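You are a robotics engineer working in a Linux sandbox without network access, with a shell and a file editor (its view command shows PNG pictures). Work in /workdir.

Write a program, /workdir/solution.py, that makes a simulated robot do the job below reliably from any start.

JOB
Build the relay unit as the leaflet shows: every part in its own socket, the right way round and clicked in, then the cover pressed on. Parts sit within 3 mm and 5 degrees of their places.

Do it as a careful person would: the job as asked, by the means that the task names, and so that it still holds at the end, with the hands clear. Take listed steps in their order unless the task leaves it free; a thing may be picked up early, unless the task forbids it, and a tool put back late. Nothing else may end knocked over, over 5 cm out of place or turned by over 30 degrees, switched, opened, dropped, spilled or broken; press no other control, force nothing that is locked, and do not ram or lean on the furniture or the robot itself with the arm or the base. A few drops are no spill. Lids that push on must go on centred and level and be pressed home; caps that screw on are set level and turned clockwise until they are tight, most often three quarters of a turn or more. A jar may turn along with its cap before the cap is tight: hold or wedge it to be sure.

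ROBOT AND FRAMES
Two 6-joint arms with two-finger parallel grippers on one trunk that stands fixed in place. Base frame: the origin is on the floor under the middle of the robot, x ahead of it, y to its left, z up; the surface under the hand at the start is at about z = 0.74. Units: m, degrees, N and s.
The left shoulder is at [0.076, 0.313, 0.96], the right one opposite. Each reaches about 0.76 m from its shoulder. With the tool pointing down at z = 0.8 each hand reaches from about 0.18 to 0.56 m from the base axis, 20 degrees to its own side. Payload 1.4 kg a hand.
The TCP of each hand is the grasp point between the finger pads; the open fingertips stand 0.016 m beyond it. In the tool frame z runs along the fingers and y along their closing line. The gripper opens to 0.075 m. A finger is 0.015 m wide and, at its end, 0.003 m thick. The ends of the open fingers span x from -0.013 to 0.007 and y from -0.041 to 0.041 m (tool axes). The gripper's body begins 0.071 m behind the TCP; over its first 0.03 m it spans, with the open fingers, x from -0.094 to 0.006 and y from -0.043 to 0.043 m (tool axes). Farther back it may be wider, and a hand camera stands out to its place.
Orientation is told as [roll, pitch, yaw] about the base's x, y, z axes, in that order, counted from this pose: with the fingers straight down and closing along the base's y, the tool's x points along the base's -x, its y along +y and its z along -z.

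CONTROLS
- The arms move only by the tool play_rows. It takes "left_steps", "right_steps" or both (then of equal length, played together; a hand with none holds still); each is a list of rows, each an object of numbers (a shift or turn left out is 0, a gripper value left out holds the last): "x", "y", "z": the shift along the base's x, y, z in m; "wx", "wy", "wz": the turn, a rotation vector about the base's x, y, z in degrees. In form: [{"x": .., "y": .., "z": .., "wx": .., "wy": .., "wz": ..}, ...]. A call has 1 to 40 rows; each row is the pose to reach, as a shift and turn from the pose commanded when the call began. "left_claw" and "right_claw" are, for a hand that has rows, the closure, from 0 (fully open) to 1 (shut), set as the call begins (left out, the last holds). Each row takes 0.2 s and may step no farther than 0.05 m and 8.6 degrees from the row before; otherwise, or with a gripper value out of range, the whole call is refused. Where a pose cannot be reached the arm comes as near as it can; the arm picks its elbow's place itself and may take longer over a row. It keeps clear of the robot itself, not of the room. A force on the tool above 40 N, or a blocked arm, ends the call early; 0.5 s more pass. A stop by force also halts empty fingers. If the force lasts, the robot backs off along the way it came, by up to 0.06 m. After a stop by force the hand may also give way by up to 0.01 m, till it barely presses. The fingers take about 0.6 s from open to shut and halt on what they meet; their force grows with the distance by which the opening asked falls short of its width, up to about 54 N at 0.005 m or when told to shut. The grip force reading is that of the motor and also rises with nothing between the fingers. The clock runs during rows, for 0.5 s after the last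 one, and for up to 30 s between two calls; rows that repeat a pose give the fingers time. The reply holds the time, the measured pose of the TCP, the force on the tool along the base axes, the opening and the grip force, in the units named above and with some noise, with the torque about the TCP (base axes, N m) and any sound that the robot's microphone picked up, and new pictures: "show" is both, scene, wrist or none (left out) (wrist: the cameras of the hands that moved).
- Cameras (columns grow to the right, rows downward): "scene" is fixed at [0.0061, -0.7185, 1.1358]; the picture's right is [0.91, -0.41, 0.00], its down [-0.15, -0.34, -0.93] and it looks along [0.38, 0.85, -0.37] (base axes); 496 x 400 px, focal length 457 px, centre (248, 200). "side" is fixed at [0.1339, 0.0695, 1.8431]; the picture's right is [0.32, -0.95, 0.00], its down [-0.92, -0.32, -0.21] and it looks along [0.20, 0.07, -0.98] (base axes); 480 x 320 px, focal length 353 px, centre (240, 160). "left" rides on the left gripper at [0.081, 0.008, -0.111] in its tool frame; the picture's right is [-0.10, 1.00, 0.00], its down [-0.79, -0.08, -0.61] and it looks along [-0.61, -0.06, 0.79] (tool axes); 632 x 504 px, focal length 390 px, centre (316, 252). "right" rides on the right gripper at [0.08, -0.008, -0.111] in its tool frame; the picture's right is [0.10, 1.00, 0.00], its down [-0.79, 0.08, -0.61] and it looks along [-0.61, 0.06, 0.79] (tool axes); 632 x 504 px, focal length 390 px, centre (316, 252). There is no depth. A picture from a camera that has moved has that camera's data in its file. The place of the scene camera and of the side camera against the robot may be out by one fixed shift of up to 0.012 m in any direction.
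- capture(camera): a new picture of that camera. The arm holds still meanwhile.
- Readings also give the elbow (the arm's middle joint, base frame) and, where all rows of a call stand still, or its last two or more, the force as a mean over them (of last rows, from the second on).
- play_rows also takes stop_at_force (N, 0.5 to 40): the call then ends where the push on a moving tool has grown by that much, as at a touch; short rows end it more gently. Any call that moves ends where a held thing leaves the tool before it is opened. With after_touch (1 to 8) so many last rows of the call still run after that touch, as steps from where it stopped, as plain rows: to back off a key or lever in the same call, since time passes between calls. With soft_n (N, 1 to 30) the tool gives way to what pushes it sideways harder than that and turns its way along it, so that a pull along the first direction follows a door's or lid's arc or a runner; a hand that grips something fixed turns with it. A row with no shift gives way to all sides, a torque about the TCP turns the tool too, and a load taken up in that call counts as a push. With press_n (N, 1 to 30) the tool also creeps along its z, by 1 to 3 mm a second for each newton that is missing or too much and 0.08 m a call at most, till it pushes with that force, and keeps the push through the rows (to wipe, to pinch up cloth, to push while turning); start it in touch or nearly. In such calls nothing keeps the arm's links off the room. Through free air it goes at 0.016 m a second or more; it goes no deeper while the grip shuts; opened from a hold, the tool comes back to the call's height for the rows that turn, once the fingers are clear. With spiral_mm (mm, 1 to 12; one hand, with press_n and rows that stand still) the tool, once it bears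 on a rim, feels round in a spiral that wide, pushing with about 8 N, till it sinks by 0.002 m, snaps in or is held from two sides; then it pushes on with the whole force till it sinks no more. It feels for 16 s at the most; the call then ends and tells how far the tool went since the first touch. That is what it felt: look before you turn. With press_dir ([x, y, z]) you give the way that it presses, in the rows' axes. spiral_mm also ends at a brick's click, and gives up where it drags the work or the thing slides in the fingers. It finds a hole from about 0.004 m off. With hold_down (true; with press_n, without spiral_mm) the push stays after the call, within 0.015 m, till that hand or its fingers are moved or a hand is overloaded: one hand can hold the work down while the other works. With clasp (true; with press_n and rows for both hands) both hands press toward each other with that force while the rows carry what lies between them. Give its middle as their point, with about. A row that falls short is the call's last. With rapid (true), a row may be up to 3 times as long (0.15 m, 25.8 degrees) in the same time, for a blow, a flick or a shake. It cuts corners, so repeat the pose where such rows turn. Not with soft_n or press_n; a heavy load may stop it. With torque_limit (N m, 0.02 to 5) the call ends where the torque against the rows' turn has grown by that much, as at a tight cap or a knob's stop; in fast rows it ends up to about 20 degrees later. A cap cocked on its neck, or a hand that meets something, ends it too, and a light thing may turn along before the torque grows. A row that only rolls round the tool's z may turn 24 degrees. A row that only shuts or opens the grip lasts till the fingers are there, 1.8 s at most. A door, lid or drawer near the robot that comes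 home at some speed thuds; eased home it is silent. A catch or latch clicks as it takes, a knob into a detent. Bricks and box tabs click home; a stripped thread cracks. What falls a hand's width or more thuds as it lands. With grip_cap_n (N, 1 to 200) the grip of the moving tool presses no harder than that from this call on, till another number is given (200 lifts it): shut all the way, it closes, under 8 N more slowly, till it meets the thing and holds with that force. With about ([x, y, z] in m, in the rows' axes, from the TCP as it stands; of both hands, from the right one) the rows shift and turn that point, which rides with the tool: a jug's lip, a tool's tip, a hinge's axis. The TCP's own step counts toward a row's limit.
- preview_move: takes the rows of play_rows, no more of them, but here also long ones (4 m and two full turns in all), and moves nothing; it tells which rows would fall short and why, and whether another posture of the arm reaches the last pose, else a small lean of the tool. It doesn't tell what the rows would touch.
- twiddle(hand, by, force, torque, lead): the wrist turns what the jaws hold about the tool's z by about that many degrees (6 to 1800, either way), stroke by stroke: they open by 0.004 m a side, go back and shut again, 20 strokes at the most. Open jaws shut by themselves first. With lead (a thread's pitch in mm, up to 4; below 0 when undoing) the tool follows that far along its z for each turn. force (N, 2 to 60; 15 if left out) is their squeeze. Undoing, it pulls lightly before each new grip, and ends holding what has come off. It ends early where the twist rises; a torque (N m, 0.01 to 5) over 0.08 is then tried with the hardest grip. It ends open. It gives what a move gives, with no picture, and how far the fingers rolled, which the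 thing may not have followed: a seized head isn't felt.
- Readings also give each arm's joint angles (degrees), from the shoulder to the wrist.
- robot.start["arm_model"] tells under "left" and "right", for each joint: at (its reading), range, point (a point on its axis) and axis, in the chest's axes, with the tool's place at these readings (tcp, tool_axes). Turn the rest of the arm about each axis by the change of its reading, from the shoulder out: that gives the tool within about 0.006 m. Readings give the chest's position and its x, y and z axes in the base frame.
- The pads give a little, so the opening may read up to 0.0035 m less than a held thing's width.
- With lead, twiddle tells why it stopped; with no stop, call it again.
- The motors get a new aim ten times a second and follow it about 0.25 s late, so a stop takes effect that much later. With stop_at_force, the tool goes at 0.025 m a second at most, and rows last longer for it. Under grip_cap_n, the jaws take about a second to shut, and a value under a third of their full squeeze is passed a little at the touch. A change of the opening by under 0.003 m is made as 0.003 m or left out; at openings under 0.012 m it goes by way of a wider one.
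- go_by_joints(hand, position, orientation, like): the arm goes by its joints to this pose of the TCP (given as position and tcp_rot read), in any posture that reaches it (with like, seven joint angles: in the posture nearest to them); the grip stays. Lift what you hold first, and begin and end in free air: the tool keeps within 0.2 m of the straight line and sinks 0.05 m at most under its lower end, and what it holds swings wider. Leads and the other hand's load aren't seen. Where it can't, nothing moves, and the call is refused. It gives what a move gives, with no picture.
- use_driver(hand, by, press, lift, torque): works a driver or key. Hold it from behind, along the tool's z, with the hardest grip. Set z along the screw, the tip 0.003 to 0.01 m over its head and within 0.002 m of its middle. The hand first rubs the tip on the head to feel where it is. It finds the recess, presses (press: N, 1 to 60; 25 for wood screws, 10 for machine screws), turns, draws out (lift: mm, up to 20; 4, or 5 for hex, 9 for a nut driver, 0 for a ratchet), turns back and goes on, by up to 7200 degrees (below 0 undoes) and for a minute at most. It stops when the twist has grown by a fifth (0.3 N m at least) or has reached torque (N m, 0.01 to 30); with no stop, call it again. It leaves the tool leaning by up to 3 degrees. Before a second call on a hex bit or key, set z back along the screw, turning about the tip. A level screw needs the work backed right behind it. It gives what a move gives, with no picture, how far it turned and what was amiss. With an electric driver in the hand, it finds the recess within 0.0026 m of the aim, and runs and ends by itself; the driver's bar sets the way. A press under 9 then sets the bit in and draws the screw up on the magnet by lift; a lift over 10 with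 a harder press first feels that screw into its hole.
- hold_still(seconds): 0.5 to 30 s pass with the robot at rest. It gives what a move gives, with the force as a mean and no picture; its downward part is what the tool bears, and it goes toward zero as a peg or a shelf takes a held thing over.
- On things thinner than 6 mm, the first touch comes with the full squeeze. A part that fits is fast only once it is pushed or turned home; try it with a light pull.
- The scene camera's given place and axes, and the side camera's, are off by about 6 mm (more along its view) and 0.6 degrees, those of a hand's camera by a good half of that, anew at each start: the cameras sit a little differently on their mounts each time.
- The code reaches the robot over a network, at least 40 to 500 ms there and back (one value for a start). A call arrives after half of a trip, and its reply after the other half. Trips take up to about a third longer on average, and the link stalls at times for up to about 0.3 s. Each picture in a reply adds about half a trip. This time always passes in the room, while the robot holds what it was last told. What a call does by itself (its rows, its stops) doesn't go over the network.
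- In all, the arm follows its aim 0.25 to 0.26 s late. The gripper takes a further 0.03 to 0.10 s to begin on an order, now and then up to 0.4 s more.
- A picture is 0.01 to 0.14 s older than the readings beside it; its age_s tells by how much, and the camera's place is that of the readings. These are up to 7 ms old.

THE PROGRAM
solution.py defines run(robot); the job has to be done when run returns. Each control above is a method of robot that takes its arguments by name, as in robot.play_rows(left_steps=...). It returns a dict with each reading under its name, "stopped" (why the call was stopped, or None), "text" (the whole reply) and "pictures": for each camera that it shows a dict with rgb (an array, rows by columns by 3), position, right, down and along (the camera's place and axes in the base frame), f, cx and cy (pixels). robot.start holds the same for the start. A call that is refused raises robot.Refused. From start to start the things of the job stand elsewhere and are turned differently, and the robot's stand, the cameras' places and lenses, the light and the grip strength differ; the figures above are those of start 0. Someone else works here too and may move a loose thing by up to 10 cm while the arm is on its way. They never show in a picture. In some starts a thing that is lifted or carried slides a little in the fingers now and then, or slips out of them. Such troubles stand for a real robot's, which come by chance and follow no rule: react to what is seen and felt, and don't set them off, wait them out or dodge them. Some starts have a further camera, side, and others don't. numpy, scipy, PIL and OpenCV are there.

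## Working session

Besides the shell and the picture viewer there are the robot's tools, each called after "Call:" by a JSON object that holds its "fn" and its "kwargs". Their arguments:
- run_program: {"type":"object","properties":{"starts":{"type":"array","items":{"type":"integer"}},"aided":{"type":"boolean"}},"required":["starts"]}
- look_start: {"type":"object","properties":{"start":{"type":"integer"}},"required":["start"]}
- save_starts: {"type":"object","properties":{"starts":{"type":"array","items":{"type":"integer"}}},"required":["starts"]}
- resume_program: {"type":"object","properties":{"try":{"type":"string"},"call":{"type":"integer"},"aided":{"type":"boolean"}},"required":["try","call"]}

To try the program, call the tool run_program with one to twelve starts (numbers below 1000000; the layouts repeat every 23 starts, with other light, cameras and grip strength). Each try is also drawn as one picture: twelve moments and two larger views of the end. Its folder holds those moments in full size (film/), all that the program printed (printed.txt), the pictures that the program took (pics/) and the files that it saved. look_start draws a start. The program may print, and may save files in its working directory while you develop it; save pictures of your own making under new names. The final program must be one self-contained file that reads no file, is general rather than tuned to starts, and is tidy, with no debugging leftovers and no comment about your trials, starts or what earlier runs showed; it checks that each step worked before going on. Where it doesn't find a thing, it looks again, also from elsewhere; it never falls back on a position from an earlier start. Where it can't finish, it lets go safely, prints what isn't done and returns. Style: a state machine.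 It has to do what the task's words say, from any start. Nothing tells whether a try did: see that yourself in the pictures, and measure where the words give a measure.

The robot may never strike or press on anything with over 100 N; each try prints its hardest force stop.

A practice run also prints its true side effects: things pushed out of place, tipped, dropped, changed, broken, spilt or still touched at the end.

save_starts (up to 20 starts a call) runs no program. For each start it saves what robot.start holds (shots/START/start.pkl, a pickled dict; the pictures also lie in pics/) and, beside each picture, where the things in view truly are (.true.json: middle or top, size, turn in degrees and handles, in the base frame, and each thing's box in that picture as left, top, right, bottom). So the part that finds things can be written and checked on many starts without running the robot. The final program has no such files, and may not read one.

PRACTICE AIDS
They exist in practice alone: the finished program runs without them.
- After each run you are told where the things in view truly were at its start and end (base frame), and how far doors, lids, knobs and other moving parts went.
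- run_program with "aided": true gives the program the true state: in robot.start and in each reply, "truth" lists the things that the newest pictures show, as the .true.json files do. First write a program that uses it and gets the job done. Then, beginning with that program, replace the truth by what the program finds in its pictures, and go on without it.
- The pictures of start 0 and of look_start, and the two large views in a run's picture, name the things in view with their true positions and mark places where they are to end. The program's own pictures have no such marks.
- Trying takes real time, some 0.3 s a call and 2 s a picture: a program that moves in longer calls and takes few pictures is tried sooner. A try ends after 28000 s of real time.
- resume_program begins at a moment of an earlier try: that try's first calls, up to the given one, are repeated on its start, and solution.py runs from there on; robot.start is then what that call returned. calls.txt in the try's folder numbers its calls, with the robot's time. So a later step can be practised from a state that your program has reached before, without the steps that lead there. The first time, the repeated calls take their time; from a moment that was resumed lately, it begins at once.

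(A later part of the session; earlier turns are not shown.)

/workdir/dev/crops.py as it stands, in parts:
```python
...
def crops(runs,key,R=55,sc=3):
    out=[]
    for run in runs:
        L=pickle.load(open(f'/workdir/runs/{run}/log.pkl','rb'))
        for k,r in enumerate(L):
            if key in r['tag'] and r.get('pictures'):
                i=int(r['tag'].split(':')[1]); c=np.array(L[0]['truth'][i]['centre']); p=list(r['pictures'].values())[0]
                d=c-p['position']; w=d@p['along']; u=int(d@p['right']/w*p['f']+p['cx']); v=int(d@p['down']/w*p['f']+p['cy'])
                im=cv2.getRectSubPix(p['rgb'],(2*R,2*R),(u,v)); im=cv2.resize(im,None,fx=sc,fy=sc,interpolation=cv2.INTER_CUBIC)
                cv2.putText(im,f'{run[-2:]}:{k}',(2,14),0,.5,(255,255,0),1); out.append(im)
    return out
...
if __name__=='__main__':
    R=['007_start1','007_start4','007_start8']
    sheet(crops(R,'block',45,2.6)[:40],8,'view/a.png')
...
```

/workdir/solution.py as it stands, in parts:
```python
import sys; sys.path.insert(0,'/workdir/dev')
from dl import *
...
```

View /workdir/view/a.png

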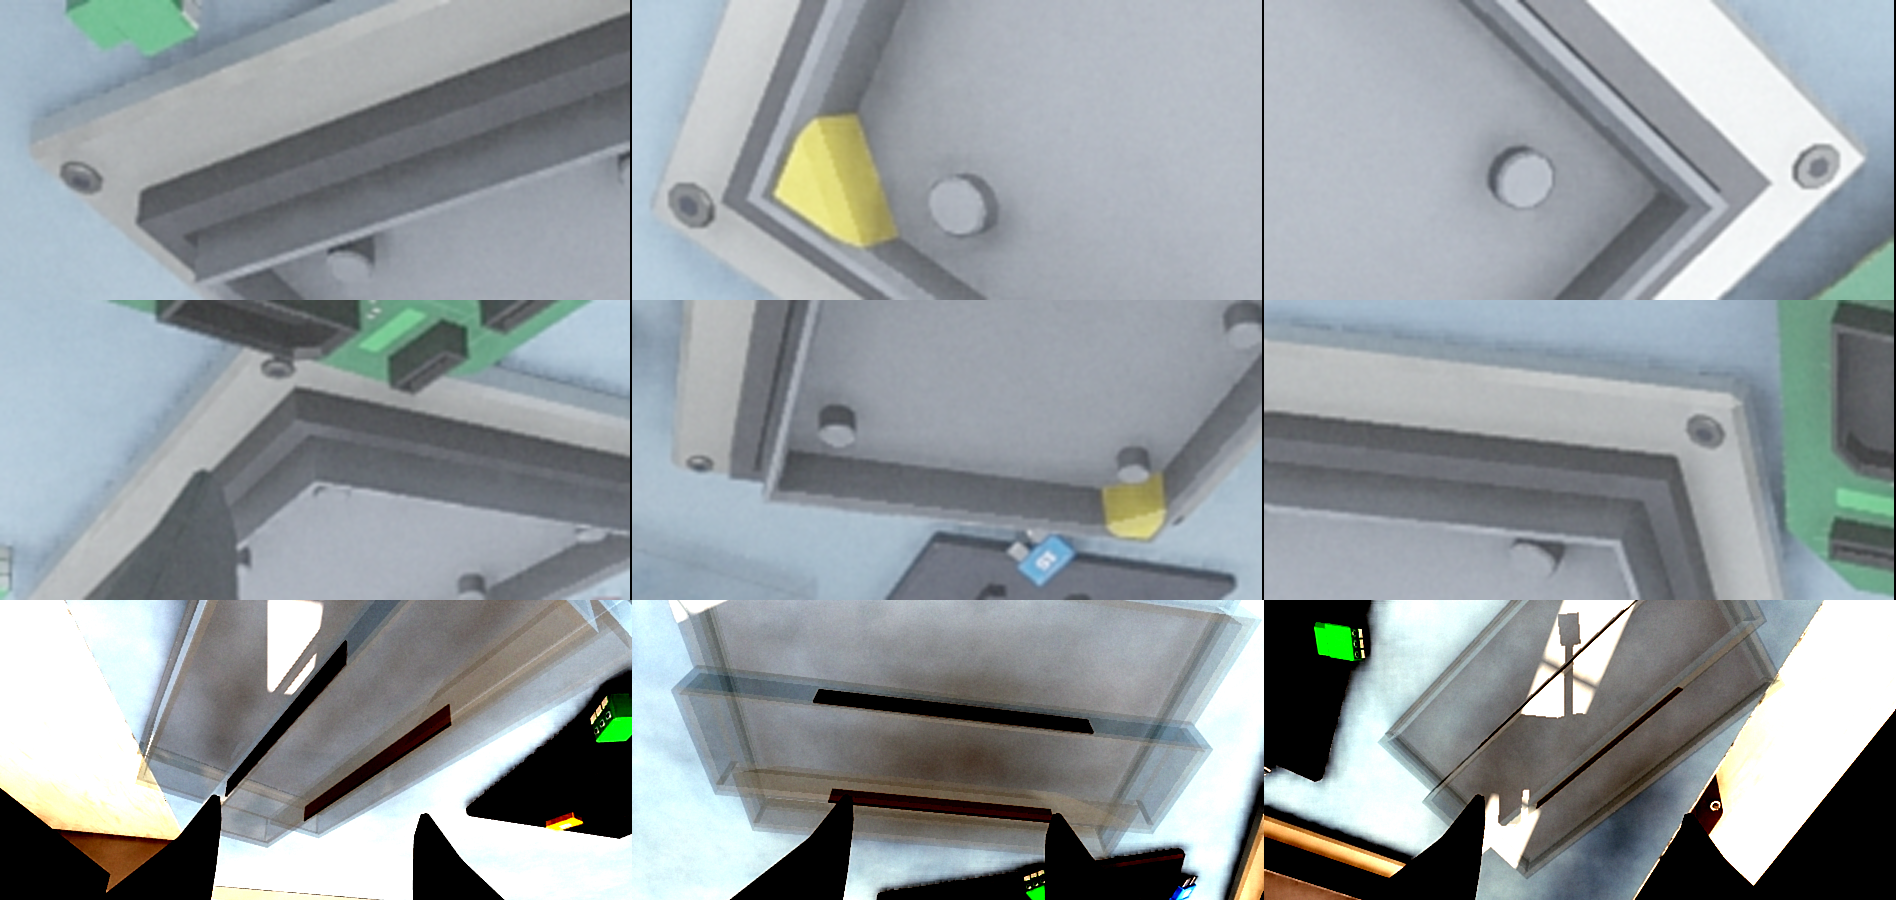

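```bash
cd /workdir; mkdir -p src; cat > src/a_base.py <<'E'
import itertools
import math

import cv2
import numpy as np
from numpy.lib.stride_tricks import sliding_window_view

cv2.setNumThreads(1)

# ----------------------------------------------------------------------------- frames (mm, degrees)

TABLE = 740.0
UP = np.array([0.0, 0.0, 1.0])
SIDE = {"left": 1, "right": -1}
OTHER = {"left": "right", "right": "left"}


def unit(v):
    v = np.asarray(v, float)
    return v / (np.linalg.norm(v, axis=-1, keepdims=True) + 1e-12)


def turn(vector):
    """Rotation matrix of a rotation vector in radians."""
    return cv2.Rodrigues(np.asarray(vector, float))[0]


def turn_of(rot):
    """Rotation vector, in radians, of a rotation matrix."""
    skew = 0.5 * np.array([rot[2, 1] - rot[1, 2], rot[0, 2] - rot[2, 0], rot[1, 0] - rot[0, 1]])
    sine, cosine = np.linalg.norm(skew), 0.5 * (rot[0, 0] + rot[1, 1] + rot[2, 2] - 1)
    if cosine < -0.99:
        return cv2.Rodrigues(np.ascontiguousarray(rot[:3, :3]))[0].ravel()
    return skew * (math.atan2(sine, cosine) / sine if sine > 1e-9 else 1.0)


def frame(rot=None, at=None):
    pose = np.eye(4)
    if rot is not None:
        pose[:3, :3] = rot
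    if at is not None:
        pose[:3, 3] = at
    return pose


def shift(x=0.0, y=0.0, z=0.0):
    return frame(None, (x, y, z))


def spin(axis, degrees):
    """Pose that turns about the x, y or z axis (0, 1, 2)."""
    c, s = math.cos(math.radians(degrees)), math.sin(math.radians(degrees))
    i, j = (axis + 1) % 3, (axis + 2) % 3
    pose = np.eye(4)
    pose[i, i], pose[i, j], pose[j, i], pose[j, j] = c, -s, s, c
    return pose


def inverse(pose):
    return frame(pose[:3, :3].T, -pose[:3, :3].T @ pose[:3, 3])


def carry(pose, points):
    return np.asarray(points, float) @ pose[:3, :3].T + pose[:3, 3]


def nudge(pose, step):
    """The pose after a small step (shift, turn in radians) along and about its own axes."""
    return pose @ frame(turn(step[3:]), step[:3])


def step_to(pose, goal):
    """The step that nudges pose to goal."""
    rest = inverse(pose) @ goal
    return np.r_[rest[:3, 3], turn_of(rest)]


def apart(pose, goal):
    """Distance and angle between two poses."""
    step = step_to(pose, goal)
    return np.linalg.norm(step[:3]), math.degrees(np.linalg.norm(step[3:]))


def blend(pose, goal, share):
    return nudge(pose, step_to(pose, goal) * share)


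def step_map(pose):
    """Matrix that turns a step of the frame A into the same motion as a step of A @ pose."""
    back, (x, y, z) = pose[:3, :3].T, pose[:3, 3]
    out = np.zeros((6, 6))
    out[:3, :3] = out[3:, 3:] = back
    out[:3, 3:] = -back @ np.array([[0, -z, y], [z, 0, -x], [-y, x, 0]])
    return out


def stiffness(mm, degrees):
    """Information matrix of a pose known to these standard deviations (numbers or triples)."""
    return np.diag(1 / np.r_[np.broadcast_to(mm, 3), np.radians(np.broadcast_to(degrees, 3))] ** 2)


def heading(pose):
    return math.degrees(math.atan2(pose[1, 0], pose[0, 0]))


def slant(pose):
    return math.degrees(math.acos(np.clip(pose[2, 2], -1, 1)))
E
cat > src/b_shape.py <<'E'
from a_base import *

# ----------------------------------------------------------------------------- shapes


def rect(width, depth, x=0.0, y=0.0, cut=0.0):
    """Outline of a rectangle; cut takes off its +x +y corner."""
    a, b = width / 2, depth / 2
    corner = [(a, b - cut), (a - cut, b)] if cut else [(a, b)]
    return np.array([(-a, -b), (a, -b)] + corner + [(-a, b)]) + (x, y)


def disc(radius, x=0.0, y=0.0, phase=0.5):
    angles = (np.arange(8) + phase) * math.pi / 4
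    return np.c_[x + radius * np.cos(angles), y + radius * np.sin(angles)]


def grow(outline, by):
    """A convex outline with every side moved outward."""
    sides = unit(np.roll(outline, -1, 0) - outline)
    out = np.c_[sides[:, 1], -sides[:, 0]]
    before = np.roll(out, 1, 0)
    return outline + by * (out + before) / (1 + (out * before).sum(1, keepdims=True))


class Shape:
    """Flat convex faces with a paint each."""

    def __init__(self):
        self.polygons, self.paints = [], []

    def face(self, points, paint):
        points = np.asarray(points, float)
        self.polygons.append(points[np.minimum(np.arange(8), len(points) - 1)])
        self.paints.append(paint)

    def patch(self, outline, z, paint, place=np.eye(4)):
        """A printed mark: a face that lies just above the plane z."""
        self.face(carry(place, np.c_[outline, np.full(len(outline), z + 0.03)]), paint)

    def loft(self, levels, paint, caps=True, place=np.eye(4)):
        """Join outlines, each given with its height, by side faces."""
        rings = [carry(place, np.c_[outline, np.full(len(outline), z)]) for outline, z in levels]
        for low, high in zip(rings, rings[1:]):
            for i in range(len(low)):
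                self.face([low[i - 1], low[i], high[i], high[i - 1]], paint)
        if caps:
            self.face(rings[0][::-1], paint)
            self.face(rings[-1], paint)

    def prism(self, outline, low, high, paint, place=np.eye(4)):
        self.loft([(outline, low), (outline, high)], paint, place=place)

    def socket(self, bore, low, high, wall, lead, paint):
        """A wall round a hole whose mouth is widened by lead."""
        outer = grow(bore, wall)
        self.loft([(outer, low), (outer, high), (grow(bore, lead), high), (bore, high - lead), (bore, low)],
                  paint, caps=False)

    def add(self, other, place=np.eye(4)):
        self.polygons += [carry(place, polygon) for polygon in other.polygons]
        self.paints += other.paints
        return self

    def done(self):
        self.corners = np.array(self.polygons)
        after = np.roll(self.corners, -1, 1)
        self.normals = unit(np.cross(self.corners, after).sum(1))
        keys = [(paint, *np.round(normal * 4).astype(int)) for paint, normal in zip(self.paints, self.normals)]
        names = list(dict.fromkeys(keys))
        self.group = np.array([names.index(key) for key in keys])
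        self.group_paint = [name[0] for name in names]
        self.group_normal = self.normals[[keys.index(name) for name in names]]
        real = np.linalg.norm(after - self.corners, axis=2) > 1e-6
        self.edge_face = np.nonzero(real)[0]
        self.edge_from, self.edge_to = self.corners[real], after[real]
        middles = np.round((self.edge_from + self.edge_to) * 10).astype(int)
        self.edge_name = np.unique(middles, axis=0, return_inverse=True)[1].ravel()
        self.points = np.unique(np.round(self.edge_from, 2), axis=0)
        self.low, self.high = self.points.min(0), self.points.max(0)
        self.middle = (self.low + self.high) / 2
        return self
E
cat > src/d_fit.py <<'E'
from c_models import *

# ----------------------------------------------------------------------------- pictures and pose fitting


class View:
    """A picture with its camera's pose, and the things that stand in the way as (shape, pose) in the camera's frame."""

    def __init__(self, picture, pose):
        self.rgb = picture["rgb"]
        self.smooth = cv2.GaussianBlur(self.rgb.astype(np.float32), (0, 0), 0.6)
        self.focal = picture["f"]
        self.centre = np.array([picture["cx"], picture["cy"]]) - 0.5
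        self.size = np.array(self.rgb.shape[1::-1])
        self.pose = pose
        self.blockers = []
        self.gain = np.ones(3)

    def flatten(self, local):
        return local[..., :2] / np.maximum(local[..., 2:], 1.0) * self.focal + self.centre

    def project(self, points):
        return self.flatten(carry(inverse(self.pose), points))

    def rays(self, pixels):
        flat = (np.asarray(pixels, float) - self.centre) / self.focal
        return np.concatenate([flat, np.ones(flat.shape[:-1] + (1,))], -1) @ self.pose[:3, :3].T

    def ground(self, pixels, height):
        """Where the rays of these pixels meet a level plane."""
        rays = self.rays(pixels)
        return self.pose[:3, 3] + rays * (height - self.pose[2, 3]) / np.minimum(rays[..., 2:], -1e-3)

    def window(self, shape, local, margin):
        """Left, top, right and bottom of the part of the picture round a shape, or None."""
        points = carry(local, shape.points)
        pixels = self.flatten(points[points[:, 2] > 20])
        if len(pixels) == 0:
            return None
        low = np.maximum(np.floor(pixels.min(0) - margin), 0).astype(int)
        high = np.minimum(np.ceil(pixels.max(0) + margin), self.size).astype(int)
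        return (*low, *high) if (high - low > 8).all() else None

    def draw(self, things, window, fine):
        """Number of the nearest face at each of fine x fine points a pixel (-1: none), for (shape, pose) pairs."""
        left, top, right, bottom = window
        width, height = (right - left) * fine, (bottom - top) * fine
        faces, nearness = np.full((height, width), -1, np.int16), np.zeros((height, width), np.float32)
        columns, rows = np.arange(width, dtype=np.float32), np.arange(height, dtype=np.float32)
        middle, focal = (self.centre - (left, top) + 0.5) * fine - 0.5, self.focal * fine
        first = 0
        for shape, local in things:
            corners, normals = carry(local, shape.corners), shape.normals @ local[:3, :3].T
            offsets = (corners[:, 0] * normals).sum(1)
            flat = corners[..., :2] / np.maximum(corners[..., 2:], 1.0) * focal + middle
            low = np.maximum(np.ceil(flat.min(1)), 0).astype(int)
            high = np.minimum(np.floor(flat.max(1)) + 1, (width, height)).astype(int)
            shown = np.nonzero((offsets < -1e-6) & (corners[..., 2].min(1) > 10) & (high > low).all(1))[0]
            flat, planes = flat[shown], normals[shown] / offsets[shown, None] / (focal, focal, 1)
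            planes[:, 2] -= planes[:, :2] @ middle
            sides = np.roll(flat, -1, 1) - flat
            slopes = sides[..., 0] / np.where(np.abs(sides[..., 1]) < 1e-6, 1, sides[..., 1])
            starts = flat[..., 0] - slopes * flat[..., 1]
            lefts = np.where(sides[..., 1] > 1e-6, starts, -1e12)
            rights = np.where(sides[..., 1] < -1e-6, starts, 1e12)
            for k, (i, (x0, y0), (x1, y1), (a, b, c)) in enumerate(
                    zip(shown.tolist(), low[shown].tolist(), high[shown].tolist(), planes.tolist())):
                x, y = columns[x0:x1], rows[y0:y1, None]
                run = y * slopes[k]
                near = a * x + (b * y + c)
                seen = (x >= (run + lefts[k]).max(1, keepdims=True).astype(np.float32))
                seen &= x <= (run + rights[k]).min(1, keepdims=True).astype(np.float32)
                seen &= near > nearness[y0:y1, x0:x1]
                np.copyto(nearness[y0:y1, x0:x1], near, where=seen)
                np.copyto(faces[y0:y1, x0:x1], first + i, where=seen)
            first += len(shape.corners)
        return faces


def sample(image, x, y):
    return cv2.remap(image, x.astype(np.float32), y.astype(np.float32), cv2.INTER_LINEAR,
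                     borderMode=cv2.BORDER_REPLICATE)


class Sketch:
    """A shape drawn into a view, and how well the picture's edges match its edges at each small offset."""

    HALF = 4
    TAPER = np.exp(-0.5 * (np.arange(-HALF, HALF + 1) / 3.0) ** 2).astype(np.float32)
    NOISE = 150.0
    FLOOR = 0.04

    def __init__(self, view, shape, pose, reach, learn, extras=()):
        self.view, self.shape, self.count = view, shape, 0
        back = inverse(view.pose)
        self.local = back @ pose
        self.window = view.window(shape, self.local, reach + 6)
        if self.window is None:
            return
        left, top, right, bottom = self.window
        self.fine = 3 if (right - left) * (bottom - top) < 30000 else 2 if reach < 5 else 1
        self.things = [(shape, self.local)] + [(other, back @ place) for other, place in extras] + view.blockers
        self.faces = view.draw(self.things, self.window, self.fine)
        self.real = view.smooth[top:bottom, left:right]
        self.colour_in(learn)
        self.find_edges(reach)
        if self.count:
            self.match(reach)

    def colour_in(self, learn):
        """Colour each group of faces: by its paint or, with learn, as the picture shows it."""
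        firsts = np.cumsum([0] + [len(shape.group_paint) for shape, _ in self.things])
        total, self.own = firsts[-1], firsts[1]
        self.group = np.concatenate([shape.group + first for (shape, _), first in zip(self.things, firsts)] + [[total]])
        self.paints = np.array([PAINT[paint] for shape, _ in self.things for paint in shape.group_paint], float)
        rise = np.concatenate([shape.group_normal @ (self.view.pose @ local)[2, :3] for shape, local in self.things])
        palette = self.paints * self.view.gain * (0.66 + 0.34 * np.clip(rise, -0.3, 1))[:, None]
        self.labels = labels = self.group[self.faces[self.fine // 2::self.fine, self.fine // 2::self.fine]].astype(np.int16)
        self.pure = cv2.erode(labels, None) == cv2.dilate(labels, None)
        if learn:
            weights, flat = np.where(self.pure, 1.0, 0.05).ravel(), labels.ravel()
            sums = np.stack([np.bincount(flat, weights * self.real[..., c].ravel(), total + 1) for c in range(3)], 1)
            palette = (sums[:-1] + 0.1 * palette) / (np.bincount(flat, weights, total + 1)[:-1, None] + 0.1)
        self.palette = palette
        table = np.zeros((total + 1, 4), np.uint8)
        table[:-1] = np.c_[np.clip(palette, 0, 255), np.full(total, 255)]
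        drawn = table[self.group].view(np.uint32)[:, 0][self.faces].view(np.uint8).reshape(*self.faces.shape, 4)
        drawn = cv2.resize(drawn, self.real.shape[1::-1], interpolation=cv2.INTER_AREA)
        self.drawn = cv2.GaussianBlur(drawn.astype(np.float32), (0, 0), 0.8)

    def find_edges(self, reach):
        """Pick points along the shape's visible edges."""
        shape, view = self.shape, self.view
        start, end = carry(self.local, shape.edge_from), carry(self.local, shape.edge_to)
        facing = ((shape.normals[shape.edge_face] @ self.local[:3, :3].T) * start).sum(1) < 0
        along = view.flatten(end) - view.flatten(start)
        lengths = np.linalg.norm(along, axis=1) * (facing & (start[:, 2] > 10) & (end[:, 2] > 10))
        self.spacing = float(np.clip(lengths.sum() / 2500, 2.5, 9))
        counts = np.minimum((lengths / self.spacing).astype(int), 150)
        edge = np.repeat(np.arange(len(counts)), counts)
        index = np.arange(len(edge)) - np.repeat(np.cumsum(counts) - counts, counts)
        share = ((index + 1) / (counts[edge] + 1))[:, None]
        pixels = view.flatten(start[edge] + share * (end - start)[edge])
        normals = unit(along[edge])[:, ::-1] * (-1, 1)
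        keep = ((pixels > 4) & (pixels < view.size - 5)).all(1)

        def face_at(offset):
            x, y = ((pixels + offset * normals - self.window[:2] + 0.5) * self.fine).astype(int).T
            return self.faces[np.clip(y, 0, self.faces.shape[0] - 1), np.clip(x, 0, self.faces.shape[1] - 1)]

        gap = 0.15 + 0.7 / self.fine
        inner, outer = face_at(-gap), face_at(gap)
        keep &= (inner == shape.edge_face[edge]) & (self.group[inner] != self.group[outer])
        blocker = len(self.group) - 1 - sum(len(other.corners) for other, _ in view.blockers)
        keep &= face_at(-2.5) < blocker
        kept = np.nonzero(keep)[0]
        twins = shape.edge_name[edge] * 400 + np.where(
            (shape.edge_to - shape.edge_from)[edge] @ (1, 0.37, 0.11) > 0, index, counts[edge] - 1 - index)
        kept = kept[np.unique(twins[kept], return_index=True)[1]]
        self.edge, self.share, self.count = edge[kept], share[kept], len(kept)
        self.pixels, self.normals = pixels[kept], normals[kept]
        self.points = shape.edge_from[self.edge] + self.share * (shape.edge_to - shape.edge_from)[self.edge]

    def match(self, reach):
        """Compare the drawn and the real colour steps across each edge point, at offsets of half a pixel."""
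        half, wide = self.HALF, int(2 * reach)
        self.offsets = np.arange(-wide, wide + 1) * 0.5

        def across(image, origin, steps, lateral):
            spots = (self.pixels - origin + lateral * self.normals[:, ::-1] * (1, -1))[:, None]
            spots = spots + self.normals[:, None] * (np.arange(-steps, steps + 1) * 0.5)[:, None]
            return sample(image, spots[..., 0], spots[..., 1])

        real = sum(across(self.view.smooth, 0, wide + half + 1, side) for side in (-0.7, 0.7)) / 2
        drawn = across(self.drawn, self.window[:2], half + 1, 0)
        open_ends = 255.1 - drawn[:, [0, -1], 3]
        lean = (open_ends[:, 1] / open_ends.sum(1))[:, None, None]
        ground = (1 - lean) * real[:, :2 * wide + 1] + lean * real[:, -2 * wide - 1:]
        real_step, drawn_step = real[:, 2:] - real[:, :-2], drawn[:, 2:] - drawn[:, :-2]
        colour, cover = drawn_step[..., :3], drawn_step[..., 3] / 255
        windows = sliding_window_view(real_step, 2 * half + 1, axis=1)
        common = np.einsum("ndct,ntc->nd", windows, colour * self.TAPER[:, None])
        common -= (np.einsum("ndct,nt->ndc", windows, cover * self.TAPER) * ground).sum(2)
        real_power = sliding_window_view((real_step ** 2).sum(2), 2 * half + 1, axis=1) @ self.TAPER
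        drawn_power = ((colour ** 2).sum(2) @ self.TAPER)[:, None] + (cover ** 2 @ self.TAPER)[:, None] * (ground ** 2).sum(2)
        drawn_power -= 2 * np.einsum("ndc,nc->nd", ground, np.einsum("ntc,nt->nc", colour, cover * self.TAPER))
        drawn_power = np.maximum(drawn_power, 0)
        balance = (4 * real_power * drawn_power / ((real_power + drawn_power) ** 2 + 1)) ** 0.15
        agreement = balance * common / np.sqrt((real_power + self.NOISE) * (drawn_power + self.NOISE))
        self.likeness = np.exp(6 * (agreement - 1))
        self.strength = drawn_power[:, wide] / (drawn_power[:, wide] + 4 * self.NOISE)

    def slopes(self, pose):
        """Offsets of the edge points at another pose, and their derivatives by a step of that pose."""
        local = inverse(self.view.pose) @ pose
        points = carry(local, self.points)
        offsets = ((self.view.flatten(points) - self.pixels) * self.normals).sum(1)
        pull = np.c_[self.normals, -(self.normals * points[:, :2]).sum(1) / points[:, 2]]
        pull = (pull * self.view.focal / points[:, 2:]) @ local[:3, :3]
        return offsets, np.c_[pull, np.cross(self.points, pull)]

    def pulls(self, offsets, spread):
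        """For each edge point: how far off the matching edge lies, and how surely there is one."""
        gaps = self.offsets - offsets[:, None]
        near = np.exp(-0.5 * (gaps / spread) ** 2)
        weights = self.likeness * near
        mass = weights.sum(1) + 1e-12
        return (weights * gaps).sum(1) / mass, mass / (mass + self.FLOOR * 5 * spread)


class Fit:
    """A fitted pose; info is its information matrix, quality the share of the expected edges that was found."""

    def __init__(self, pose, info, quality, sketches):
        self.pose, self.info, self.quality, self.sketches = pose, info, quality, sketches
        self.count = sum(sketch.count for sketch in sketches)


def fit_pose(shape, pose, views, reaches=(6, 3, 2), prior=None, trust=None, extras=(), blind=1):
    """Pose at which the shape's edges lie on the views' edges.

    Each reach is one pass that looks so many pixels across the edges; the first blind passes use the paints' own
    colours. prior is the pose expected beforehand, trust its information matrix.
    """
    prior = pose if prior is None else prior
    trust = stiffness(30, 20) if trust is None else trust
    info, quality, sketches = np.zeros((6, 6)), 0.0, []
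    for number, reach in enumerate(reaches):
        sketches = [Sketch(view, shape, pose, reach, number >= blind, extras) for view in views]
        sketches = [sketch for sketch in sketches if sketch.count >= 8]
        if not sketches:
            return Fit(pose, np.zeros((6, 6)), 0.0, [])
        for spread in np.geomspace(reach * 0.6, max(0.6, reach * 0.15), 9):
            info, push, found, wanted = np.zeros((6, 6)), np.zeros(6), 0.0, 1e-9
            for sketch in sketches:
                offsets, slopes = sketch.slopes(pose)
                gaps, sure = sketch.pulls(offsets, spread)
                weights = sure ** 2 / (0.3 + spread ** 2)
                info += (slopes.T * weights) @ slopes
                push += slopes.T @ (weights * gaps) * (1 + 0.25 / spread ** 2)
                found += sure @ sketch.strength
                wanted += sketch.strength.sum()
            pose = nudge(pose, np.linalg.solve(info + trust, push + trust @ step_to(pose, prior)))
            quality = found / wanted
    return Fit(pose, info, quality, sketches)
E
cat > src/c_models.py <<'E'
from b_shape import *

PAINT = {
    "black": (45, 45, 48), "finger": (62, 62, 64), "grey": (120, 120, 132), "wall": (92, 92, 102), "frame": (62, 62, 68),
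    "plate": (185, 185, 185), "screw": (105, 105, 108), "key": (205, 190, 70), "tray": (80, 80, 95),
    "pcb": (55, 125, 75), "white": (225, 225, 228), "navy": (65, 80, 160), "metal": (175, 180, 185),
    "green": (75, 175, 100), "blue": (65, 125, 210), "orange": (215, 130, 55), "red": (205, 60, 60),
    "yellow": (215, 195, 65), "gold": (205, 185, 120),
}
E
cat > dev/mfit.py <<'E'
"""offline: fit model parameters over many views"""
import sys; sys.path.insert(0,'/workdir/src'); sys.path.insert(0,'/workdir/dev')
from d_fit import *
import pickle,time
np.set_printoptions(precision=2,suppress=True,linewidth=170)
def campose(p): 
    R=np.c_[p['right'],p['down'],p['along']]; u,_,v=np.linalg.svd(R); return frame(u@v,np.array(p['position'])*1000)
def load(run): return pickle.load(open(f'/workdir/runs/{run}/log.pkl','rb'))
def overlay(view,shape,pose,sc=2,margin=12,extras=(),gam=1,edges=True):
    sk=Sketch(view,shape,pose,margin,True,extras)
    if sk.window is None: return np.zeros((10,10,3),'u1')
    l,t,r,b=sk.window; im=(255*(view.rgb[t:b,l:r]/255.)**gam).astype('u1'); im=cv2.resize(im,None,fx=sc,fy=sc,interpolation=cv2.INTER_CUBIC)
    if sk.count and edges:
        g,s=sk.pulls(np.zeros(sk.count),.6)
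        for p,w,st in zip(sk.pixels,s,sk.strength):
            cv2.circle(im,tuple(np.round(((p-(l,t)+.5)*sc-.5)*16).astype(int)),10,(0,255,255) if w>.5 else (255,0,0) if st>.5 else (255,0,255),-1,cv2.LINE_AA,4)
    return im
def sheet(ims,cols,f='/workdir/view/a.png'):
    ims=list(ims); h=max(i.shape[0] for i in ims); w=max(i.shape[1] for i in ims)
    ims=[np.pad(i,((0,h-i.shape[0]),(0,w-i.shape[1]),(0,0))) for i in ims]
    while len(ims)%cols: ims.append(ims[0]*0)
    cv2.imwrite(f,np.vstack([np.hstack(ims[i:i+cols]) for i in range(0,len(ims),cols)])[...,::-1])
def label(im,s): cv2.putText(im,str(s),(2,14),0,.5,(255,255,0),1); return im
def bundle(build,par,free,views,poses,passes=(4,3,2,2),sig=3.,extra=None):
    """each view has its own object pose; free = names of parameters. extra: 'f','k1' lens terms are only reported"""
    par=dict(par); p0=dict(par); poses=list(poses)
    for reach in passes:
        sh=build(par); dS=[]
        for k in free:
            q=dict(par); q[k]+=.05; s2=build(q); dS.append(((s2.edge_from-sh.edge_from)/.05,(s2.edge_to-sh.edge_to)/.05))
        data=[]
        for i,v in enumerate(views):
            sk=Sketch(v,sh,poses[i],reach,True)
            if sk.count<20: continue
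            o,J=sk.slopes(poses[i])
            Jp=np.stack([((a[sk.edge]*(1-sk.share)+b[sk.edge]*sk.share)*J[:,:3]).sum(1) for a,b in dS],1) if free else np.zeros((sk.count,0))
            if extra:
                c=(sk.pixels-v.centre); rn=(c*sk.normals).sum(1)
                Jp=np.c_[Jp,rn/100,rn*(c**2).sum(1)/v.focal**2/100,sk.normals]
            sk.faces=sk.drawn=None; data.append((i,sk,J,Jp))
        n=data[0][3].shape[1]; dp=np.zeros(n); dx={i:np.zeros(6) for i,*_ in data}
        pri=np.r_[[p0[k]-par[k] for k in free],np.zeros(n-len(free))]
        for spread in np.geomspace(reach*.6,.6,10):
            A=np.eye(n)/sig**2; b=A@(pri-dp); keep=[]; res=[]
            for i,sk,J,Jp in data:
                g,s=sk.pulls(J@dx[i]+Jp@dp,spread); w=s**2/(.3+spread**2); g=g*(1+.25/spread**2); res.append(((w*g*g).sum(),w.sum()))
                H=np.linalg.inv((J.T*w)@J+stiffness(10,10)); B=(J.T*w)@Jp; r=J.T@(w*g)
                A+=(Jp.T*w)@Jp-B.T@H@B; b+=Jp.T@(w*g)-B.T@H@r; keep.append((i,H,B,r))
            st=np.linalg.solve(A,b); dp+=st
            for i,H,B,r in keep: dx[i]+=H@(r-B@st)
        for i in dx: poses[i]=nudge(poses[i],dx[i])
        for k,d in zip(free,dp): par[k]+=d
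    sd=np.sqrt(np.diag(np.linalg.inv(A))); res=np.sum(res,0)
    print(' '.join(f'{k}={par[k]:.2f}'+(f'(±{s:.1f})' if s>.15 else '') for k,s in zip(free,sd)),'| rms px %.2f'%np.sqrt(res[0]/res[1]), ('lens df%% k1%% dcx dcy %s ± %s'%(dp[len(free):],sd[len(free):])) if extra else '')
    return par,poses
E
python3 - <<'E'
import sys; sys.path.insert(0,'/workdir/dev')
from mfit import *
L=load('007_start1')
ims=[]
for k,z in((25,750),(37,758)):
    p=list(L[k]['pictures'].values())[0]; v=View(p,campose(p))
    c=(440,10) if k==25 else (343,224); yaw=0 if k==25 else -7
    X,Y=np.meshgrid(np.arange(-130,130,.28),np.arange(100,-100,-.28))
    P=carry(shift(*c,z)@spin(2,-90+yaw),np.stack([X,Y,0*X],-1)); uv=v.project(P)
    im=sample((255*(v.rgb/255.)**.7).astype('u1'),uv[...,0],uv[...,1])
    for x in range(-120,121,20): cv2.putText(im,str(x),(int((x+130)/.28)-8,12),0,.4,(255,0,0),1); im[::6,int((x+130)/.28)]=(255,0,0)
    for y in range(-80,81,20): cv2.putText(im,str(y),(0,int((100-y)/.28)),0,.4,(255,0,0),1); im[int((100-y)/.28),::6]=(255,0,0)
    ims.append(im)
sheet(ims,2)
E
```

```text
(no output)
```

View /workdir/view/a.png

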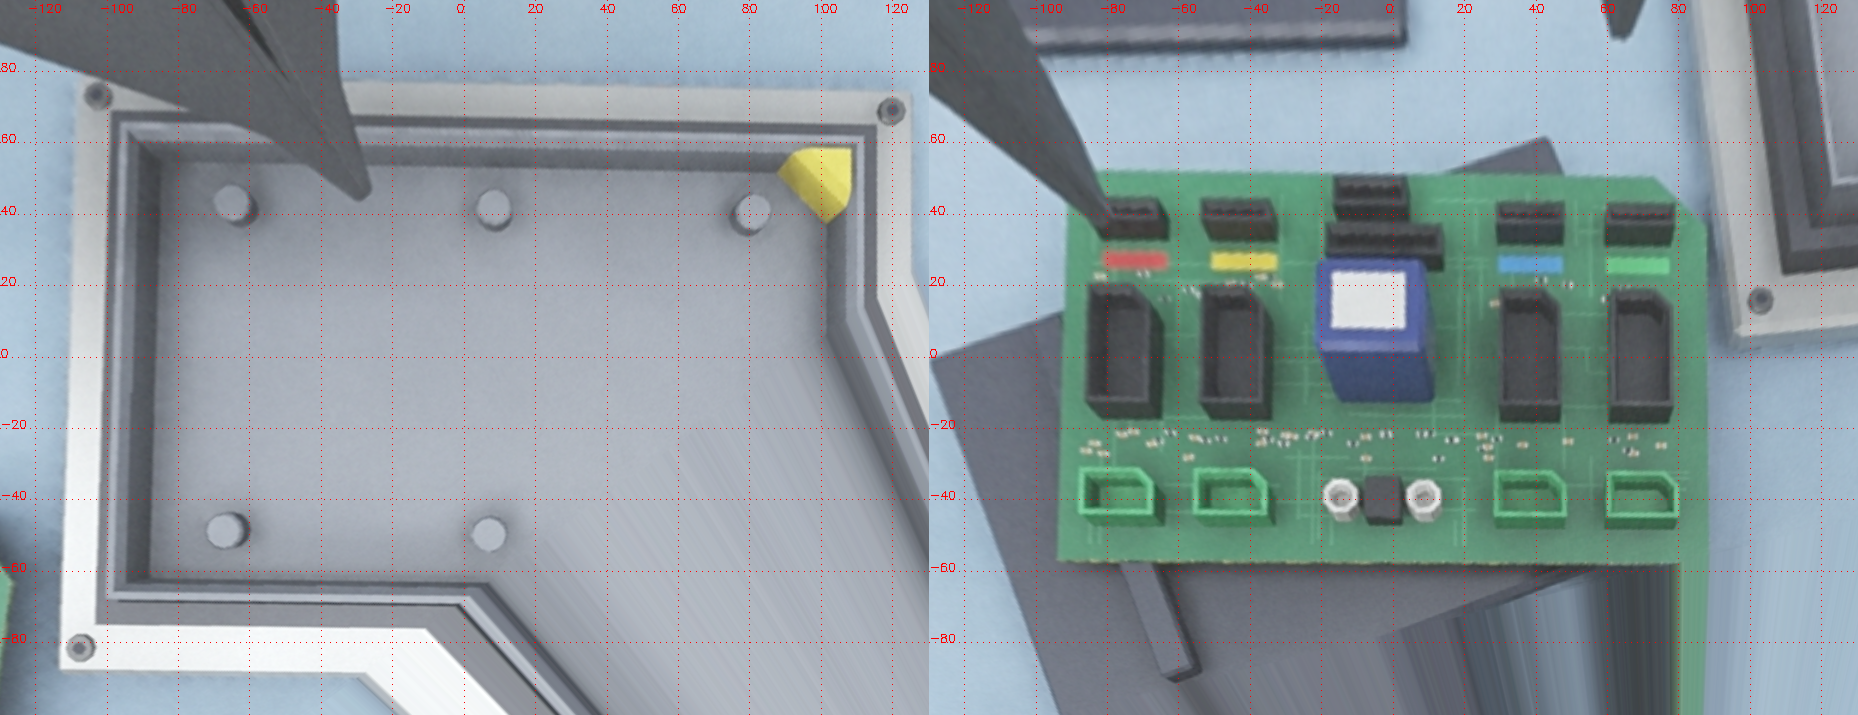

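```bash
cd /workdir; cat > dev/pm.py <<'E'
from mfit import *
from types import SimpleNamespace as NS
import json,os
def getp(n,d):
    f=f'/workdir/dev/par_{n}.json'
    return {**d,**json.load(open(f))} if os.path.exists(f) else dict(d)
def putp(n,p): json.dump(p,open(f'/workdir/dev/par_{n}.json','w'))
NEST0=dict(pw=234,pd=164,ph=8,pb=1,sx=110,sy=75,sr=3.8,sh=1,fw=210,fd=140,fh=14,gw=196,gd=126,ow=194,od=124,oh=26,iw=186,id=116,lead=2,leadz=3,fl=11,tx=72,ty=45,tr=4.5,th=16,kc=15)
def nest(p):
    p=NS(**p); s=Shape(); o=rect(p.pw,p.pd)
    s.loft([(o,0),(o,p.ph-p.pb),(grow(o,-p.pb),p.ph)],'plate')
    for a in(-1,1):
        for b in(-1,1): s.prism(disc(p.sr,a*p.sx,b*p.sy),p.ph,p.ph+p.sh,'screw')
    f=rect(p.fw,p.fd); g=rect(p.gw,p.gd); s.loft([(f,p.ph),(f,p.fh),(g,p.fh),(g,p.ph)],'frame',False); s.patch(g,p.ph,'black')
    o=rect(p.ow,p.od); i=rect(p.iw,p.id)
    s.loft([(o,p.ph),(o,p.oh),(grow(i,p.lead),p.oh),(i,p.oh-p.leadz),(i,p.fl)],'wall',False); s.patch(i,p.fl,'grey')
    for a in(-1,0,1):
        for b in(-1,1): s.prism(disc(p.tr,a*p.tx,b*p.ty),p.fl,p.th,'grey')
    x,y=p.iw/2,p.id/2; k=np.array([(x,y-p.kc),(x,y),(x-p.kc,y)])
    s.loft([(k,p.fl),(k,p.oh-p.leadz),(k+p.lead,p.oh+.05)],'key')
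    return s.done()
BOARD0=dict(w=184,d=114,t=1.6,cut=14,x1=73,x2=42.5,ry=0,rw=13.6,rd=29.6,rcut=4,rwall=1.6,rlead=.6,rh=6,fy=38,fw=15.5,fd=2,fwall=1.8,flead=.8,fh=6,ly=29,lw=18,ld=4.5,
  by=-40,bw=16.4,bd=8.4,bcut=3,bwall=1.6,blead=.6,bh=5,tw=26,td=26,th=24,tb=1,tl=18,tld=16,px=11,py=-40,pr=2.4,pwall=2,plead=.7,ph=4,cw=10,cd=12,ch=4,
  hx=0,hy=30,hw=28,hd=4,hwall=1.6,hlead=.6,hh=5,gx=-5,gy=44,gw=15)
def board(p):
    "origin: middle of the top face of the sheet"
    p=NS(**p); s=Shape(); s.prism(rect(p.w,p.d,cut=p.cut),-p.t,0,'pcb')
    for x,c in zip((-p.x1,-p.x2,p.x2,p.x1),('red','yellow','blue','green')):
        b=rect(p.rw,p.rd,x,p.ry,p.rcut); s.socket(b,0,p.rh,p.rwall,p.rlead,'black'); s.patch(b,0,'frame')
        b=rect(p.fw,p.fd,x,p.fy); s.socket(b,0,p.fh,p.fwall,p.flead,'black'); s.patch(b,0,'frame')
        s.patch(rect(p.lw,p.ld,x,p.ly),0,c)
        s.socket(rect(p.bw,p.bd,x,p.by,p.bcut),0,p.bh,p.bwall,p.blead,'green')
    o=rect(p.tw,p.td); s.loft([(o,0),(o,p.th-p.tb),(grow(o,-p.tb),p.th)],'navy'); s.patch(rect(p.tl,p.tld),p.th,'white')
    for x in(-p.px,p.px): s.socket(disc(p.pr,x,p.py),0,p.ph,p.pwall,p.plead,'white'); s.patch(disc(p.pr,x,p.py),0,'metal')
    s.prism(rect(p.cw,p.cd,0,p.py),0,p.ch,'black')
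    for b in(rect(p.hw,p.hd,p.hx,p.hy),rect(p.gw,p.hd,p.gx,p.gy)): s.socket(b,0,p.hh,p.hwall,p.hlead,'black'); s.patch(b,0,'frame')
    return s.done()
def views_of(L,key):
    return [(k,h,View(p,campose(p))) for k,r in enumerate(L) if key in r['tag'] for h,p in r.get('pictures',{}).items()]
def multistart(sh,pose,v,d=(-10,0,10),reaches=(14,7,3)):
    best=None
    for dx in d:
        for dy in d:
            f=fit_pose(sh,shift(dx,dy)@pose,[v],reaches,blind=1)
            if best is None or f.quality>best.quality: best=f
            if best.quality>.75: return best
    return best
E
python3 - <<'E'
import sys; sys.path.insert(0,'/workdir/dev')
from pm import *
L=load('007_start1'); V=views_of(L,'board'); sh=board(BOARD0)
P=[];ims=[]
for k,h,v in V:
    t=time.time(); f=multistart(sh,shift(343,224,757.6)@spin(2,-97),v,(0,-8,8)); print(k,f.count,round(f.quality,2),f.pose[:3,3],heading(f.pose),slant(f.pose),time.time()-t); P.append(f.pose)
pickle.dump(P,open('dev/pb.pkl','wb'))
sheet([overlay(V[i][2],sh,P[i],1.5) for i in(1,3,4,7)],2)
E
```

```text
33 839 0.6 [337.86 223.35 758.57] -97.78645270247539 4.457880956471032 0.49137020111083984
34 1075 0.46 [340.97 227.94 754.36] -96.80591266807474 1.7977988215827674 0.6094729900360107
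35 690 0.59 [342.15 222.51 755.25] -96.74205423105876 2.7265920723779407 0.46831727027893066
36 1011 0.53 [342.16 221.56 757.17] -97.44120138391769 2.013137192072257 0.5808515548706055
37 1211 0.71 [344.7 227.  753.3] -97.16520674641372 1.230659083170544 0.5840518474578857
38 1349 0.51 [341.56 222.18 759.67] -97.331043487355 1.3839971131230882 0.6544501781463623
39 1012 0.63 [346.55 228.54 756.09] -97.39712734287428 2.374202652189379 0.5525085926055908
40 853 0.58 [345.66 229.11 751.88] -97.0073665702104 2.5254707725045846 0.4990196228027344
41 706 0.58 [343.46 229.24 758.34] -97.43019660775823 4.3020408541009285 0.43084144592285156
42 1041 0.6 [341.26 223.55 755.39] -97.01384078846343 3.4651574545638426 0.5151751041412354
```

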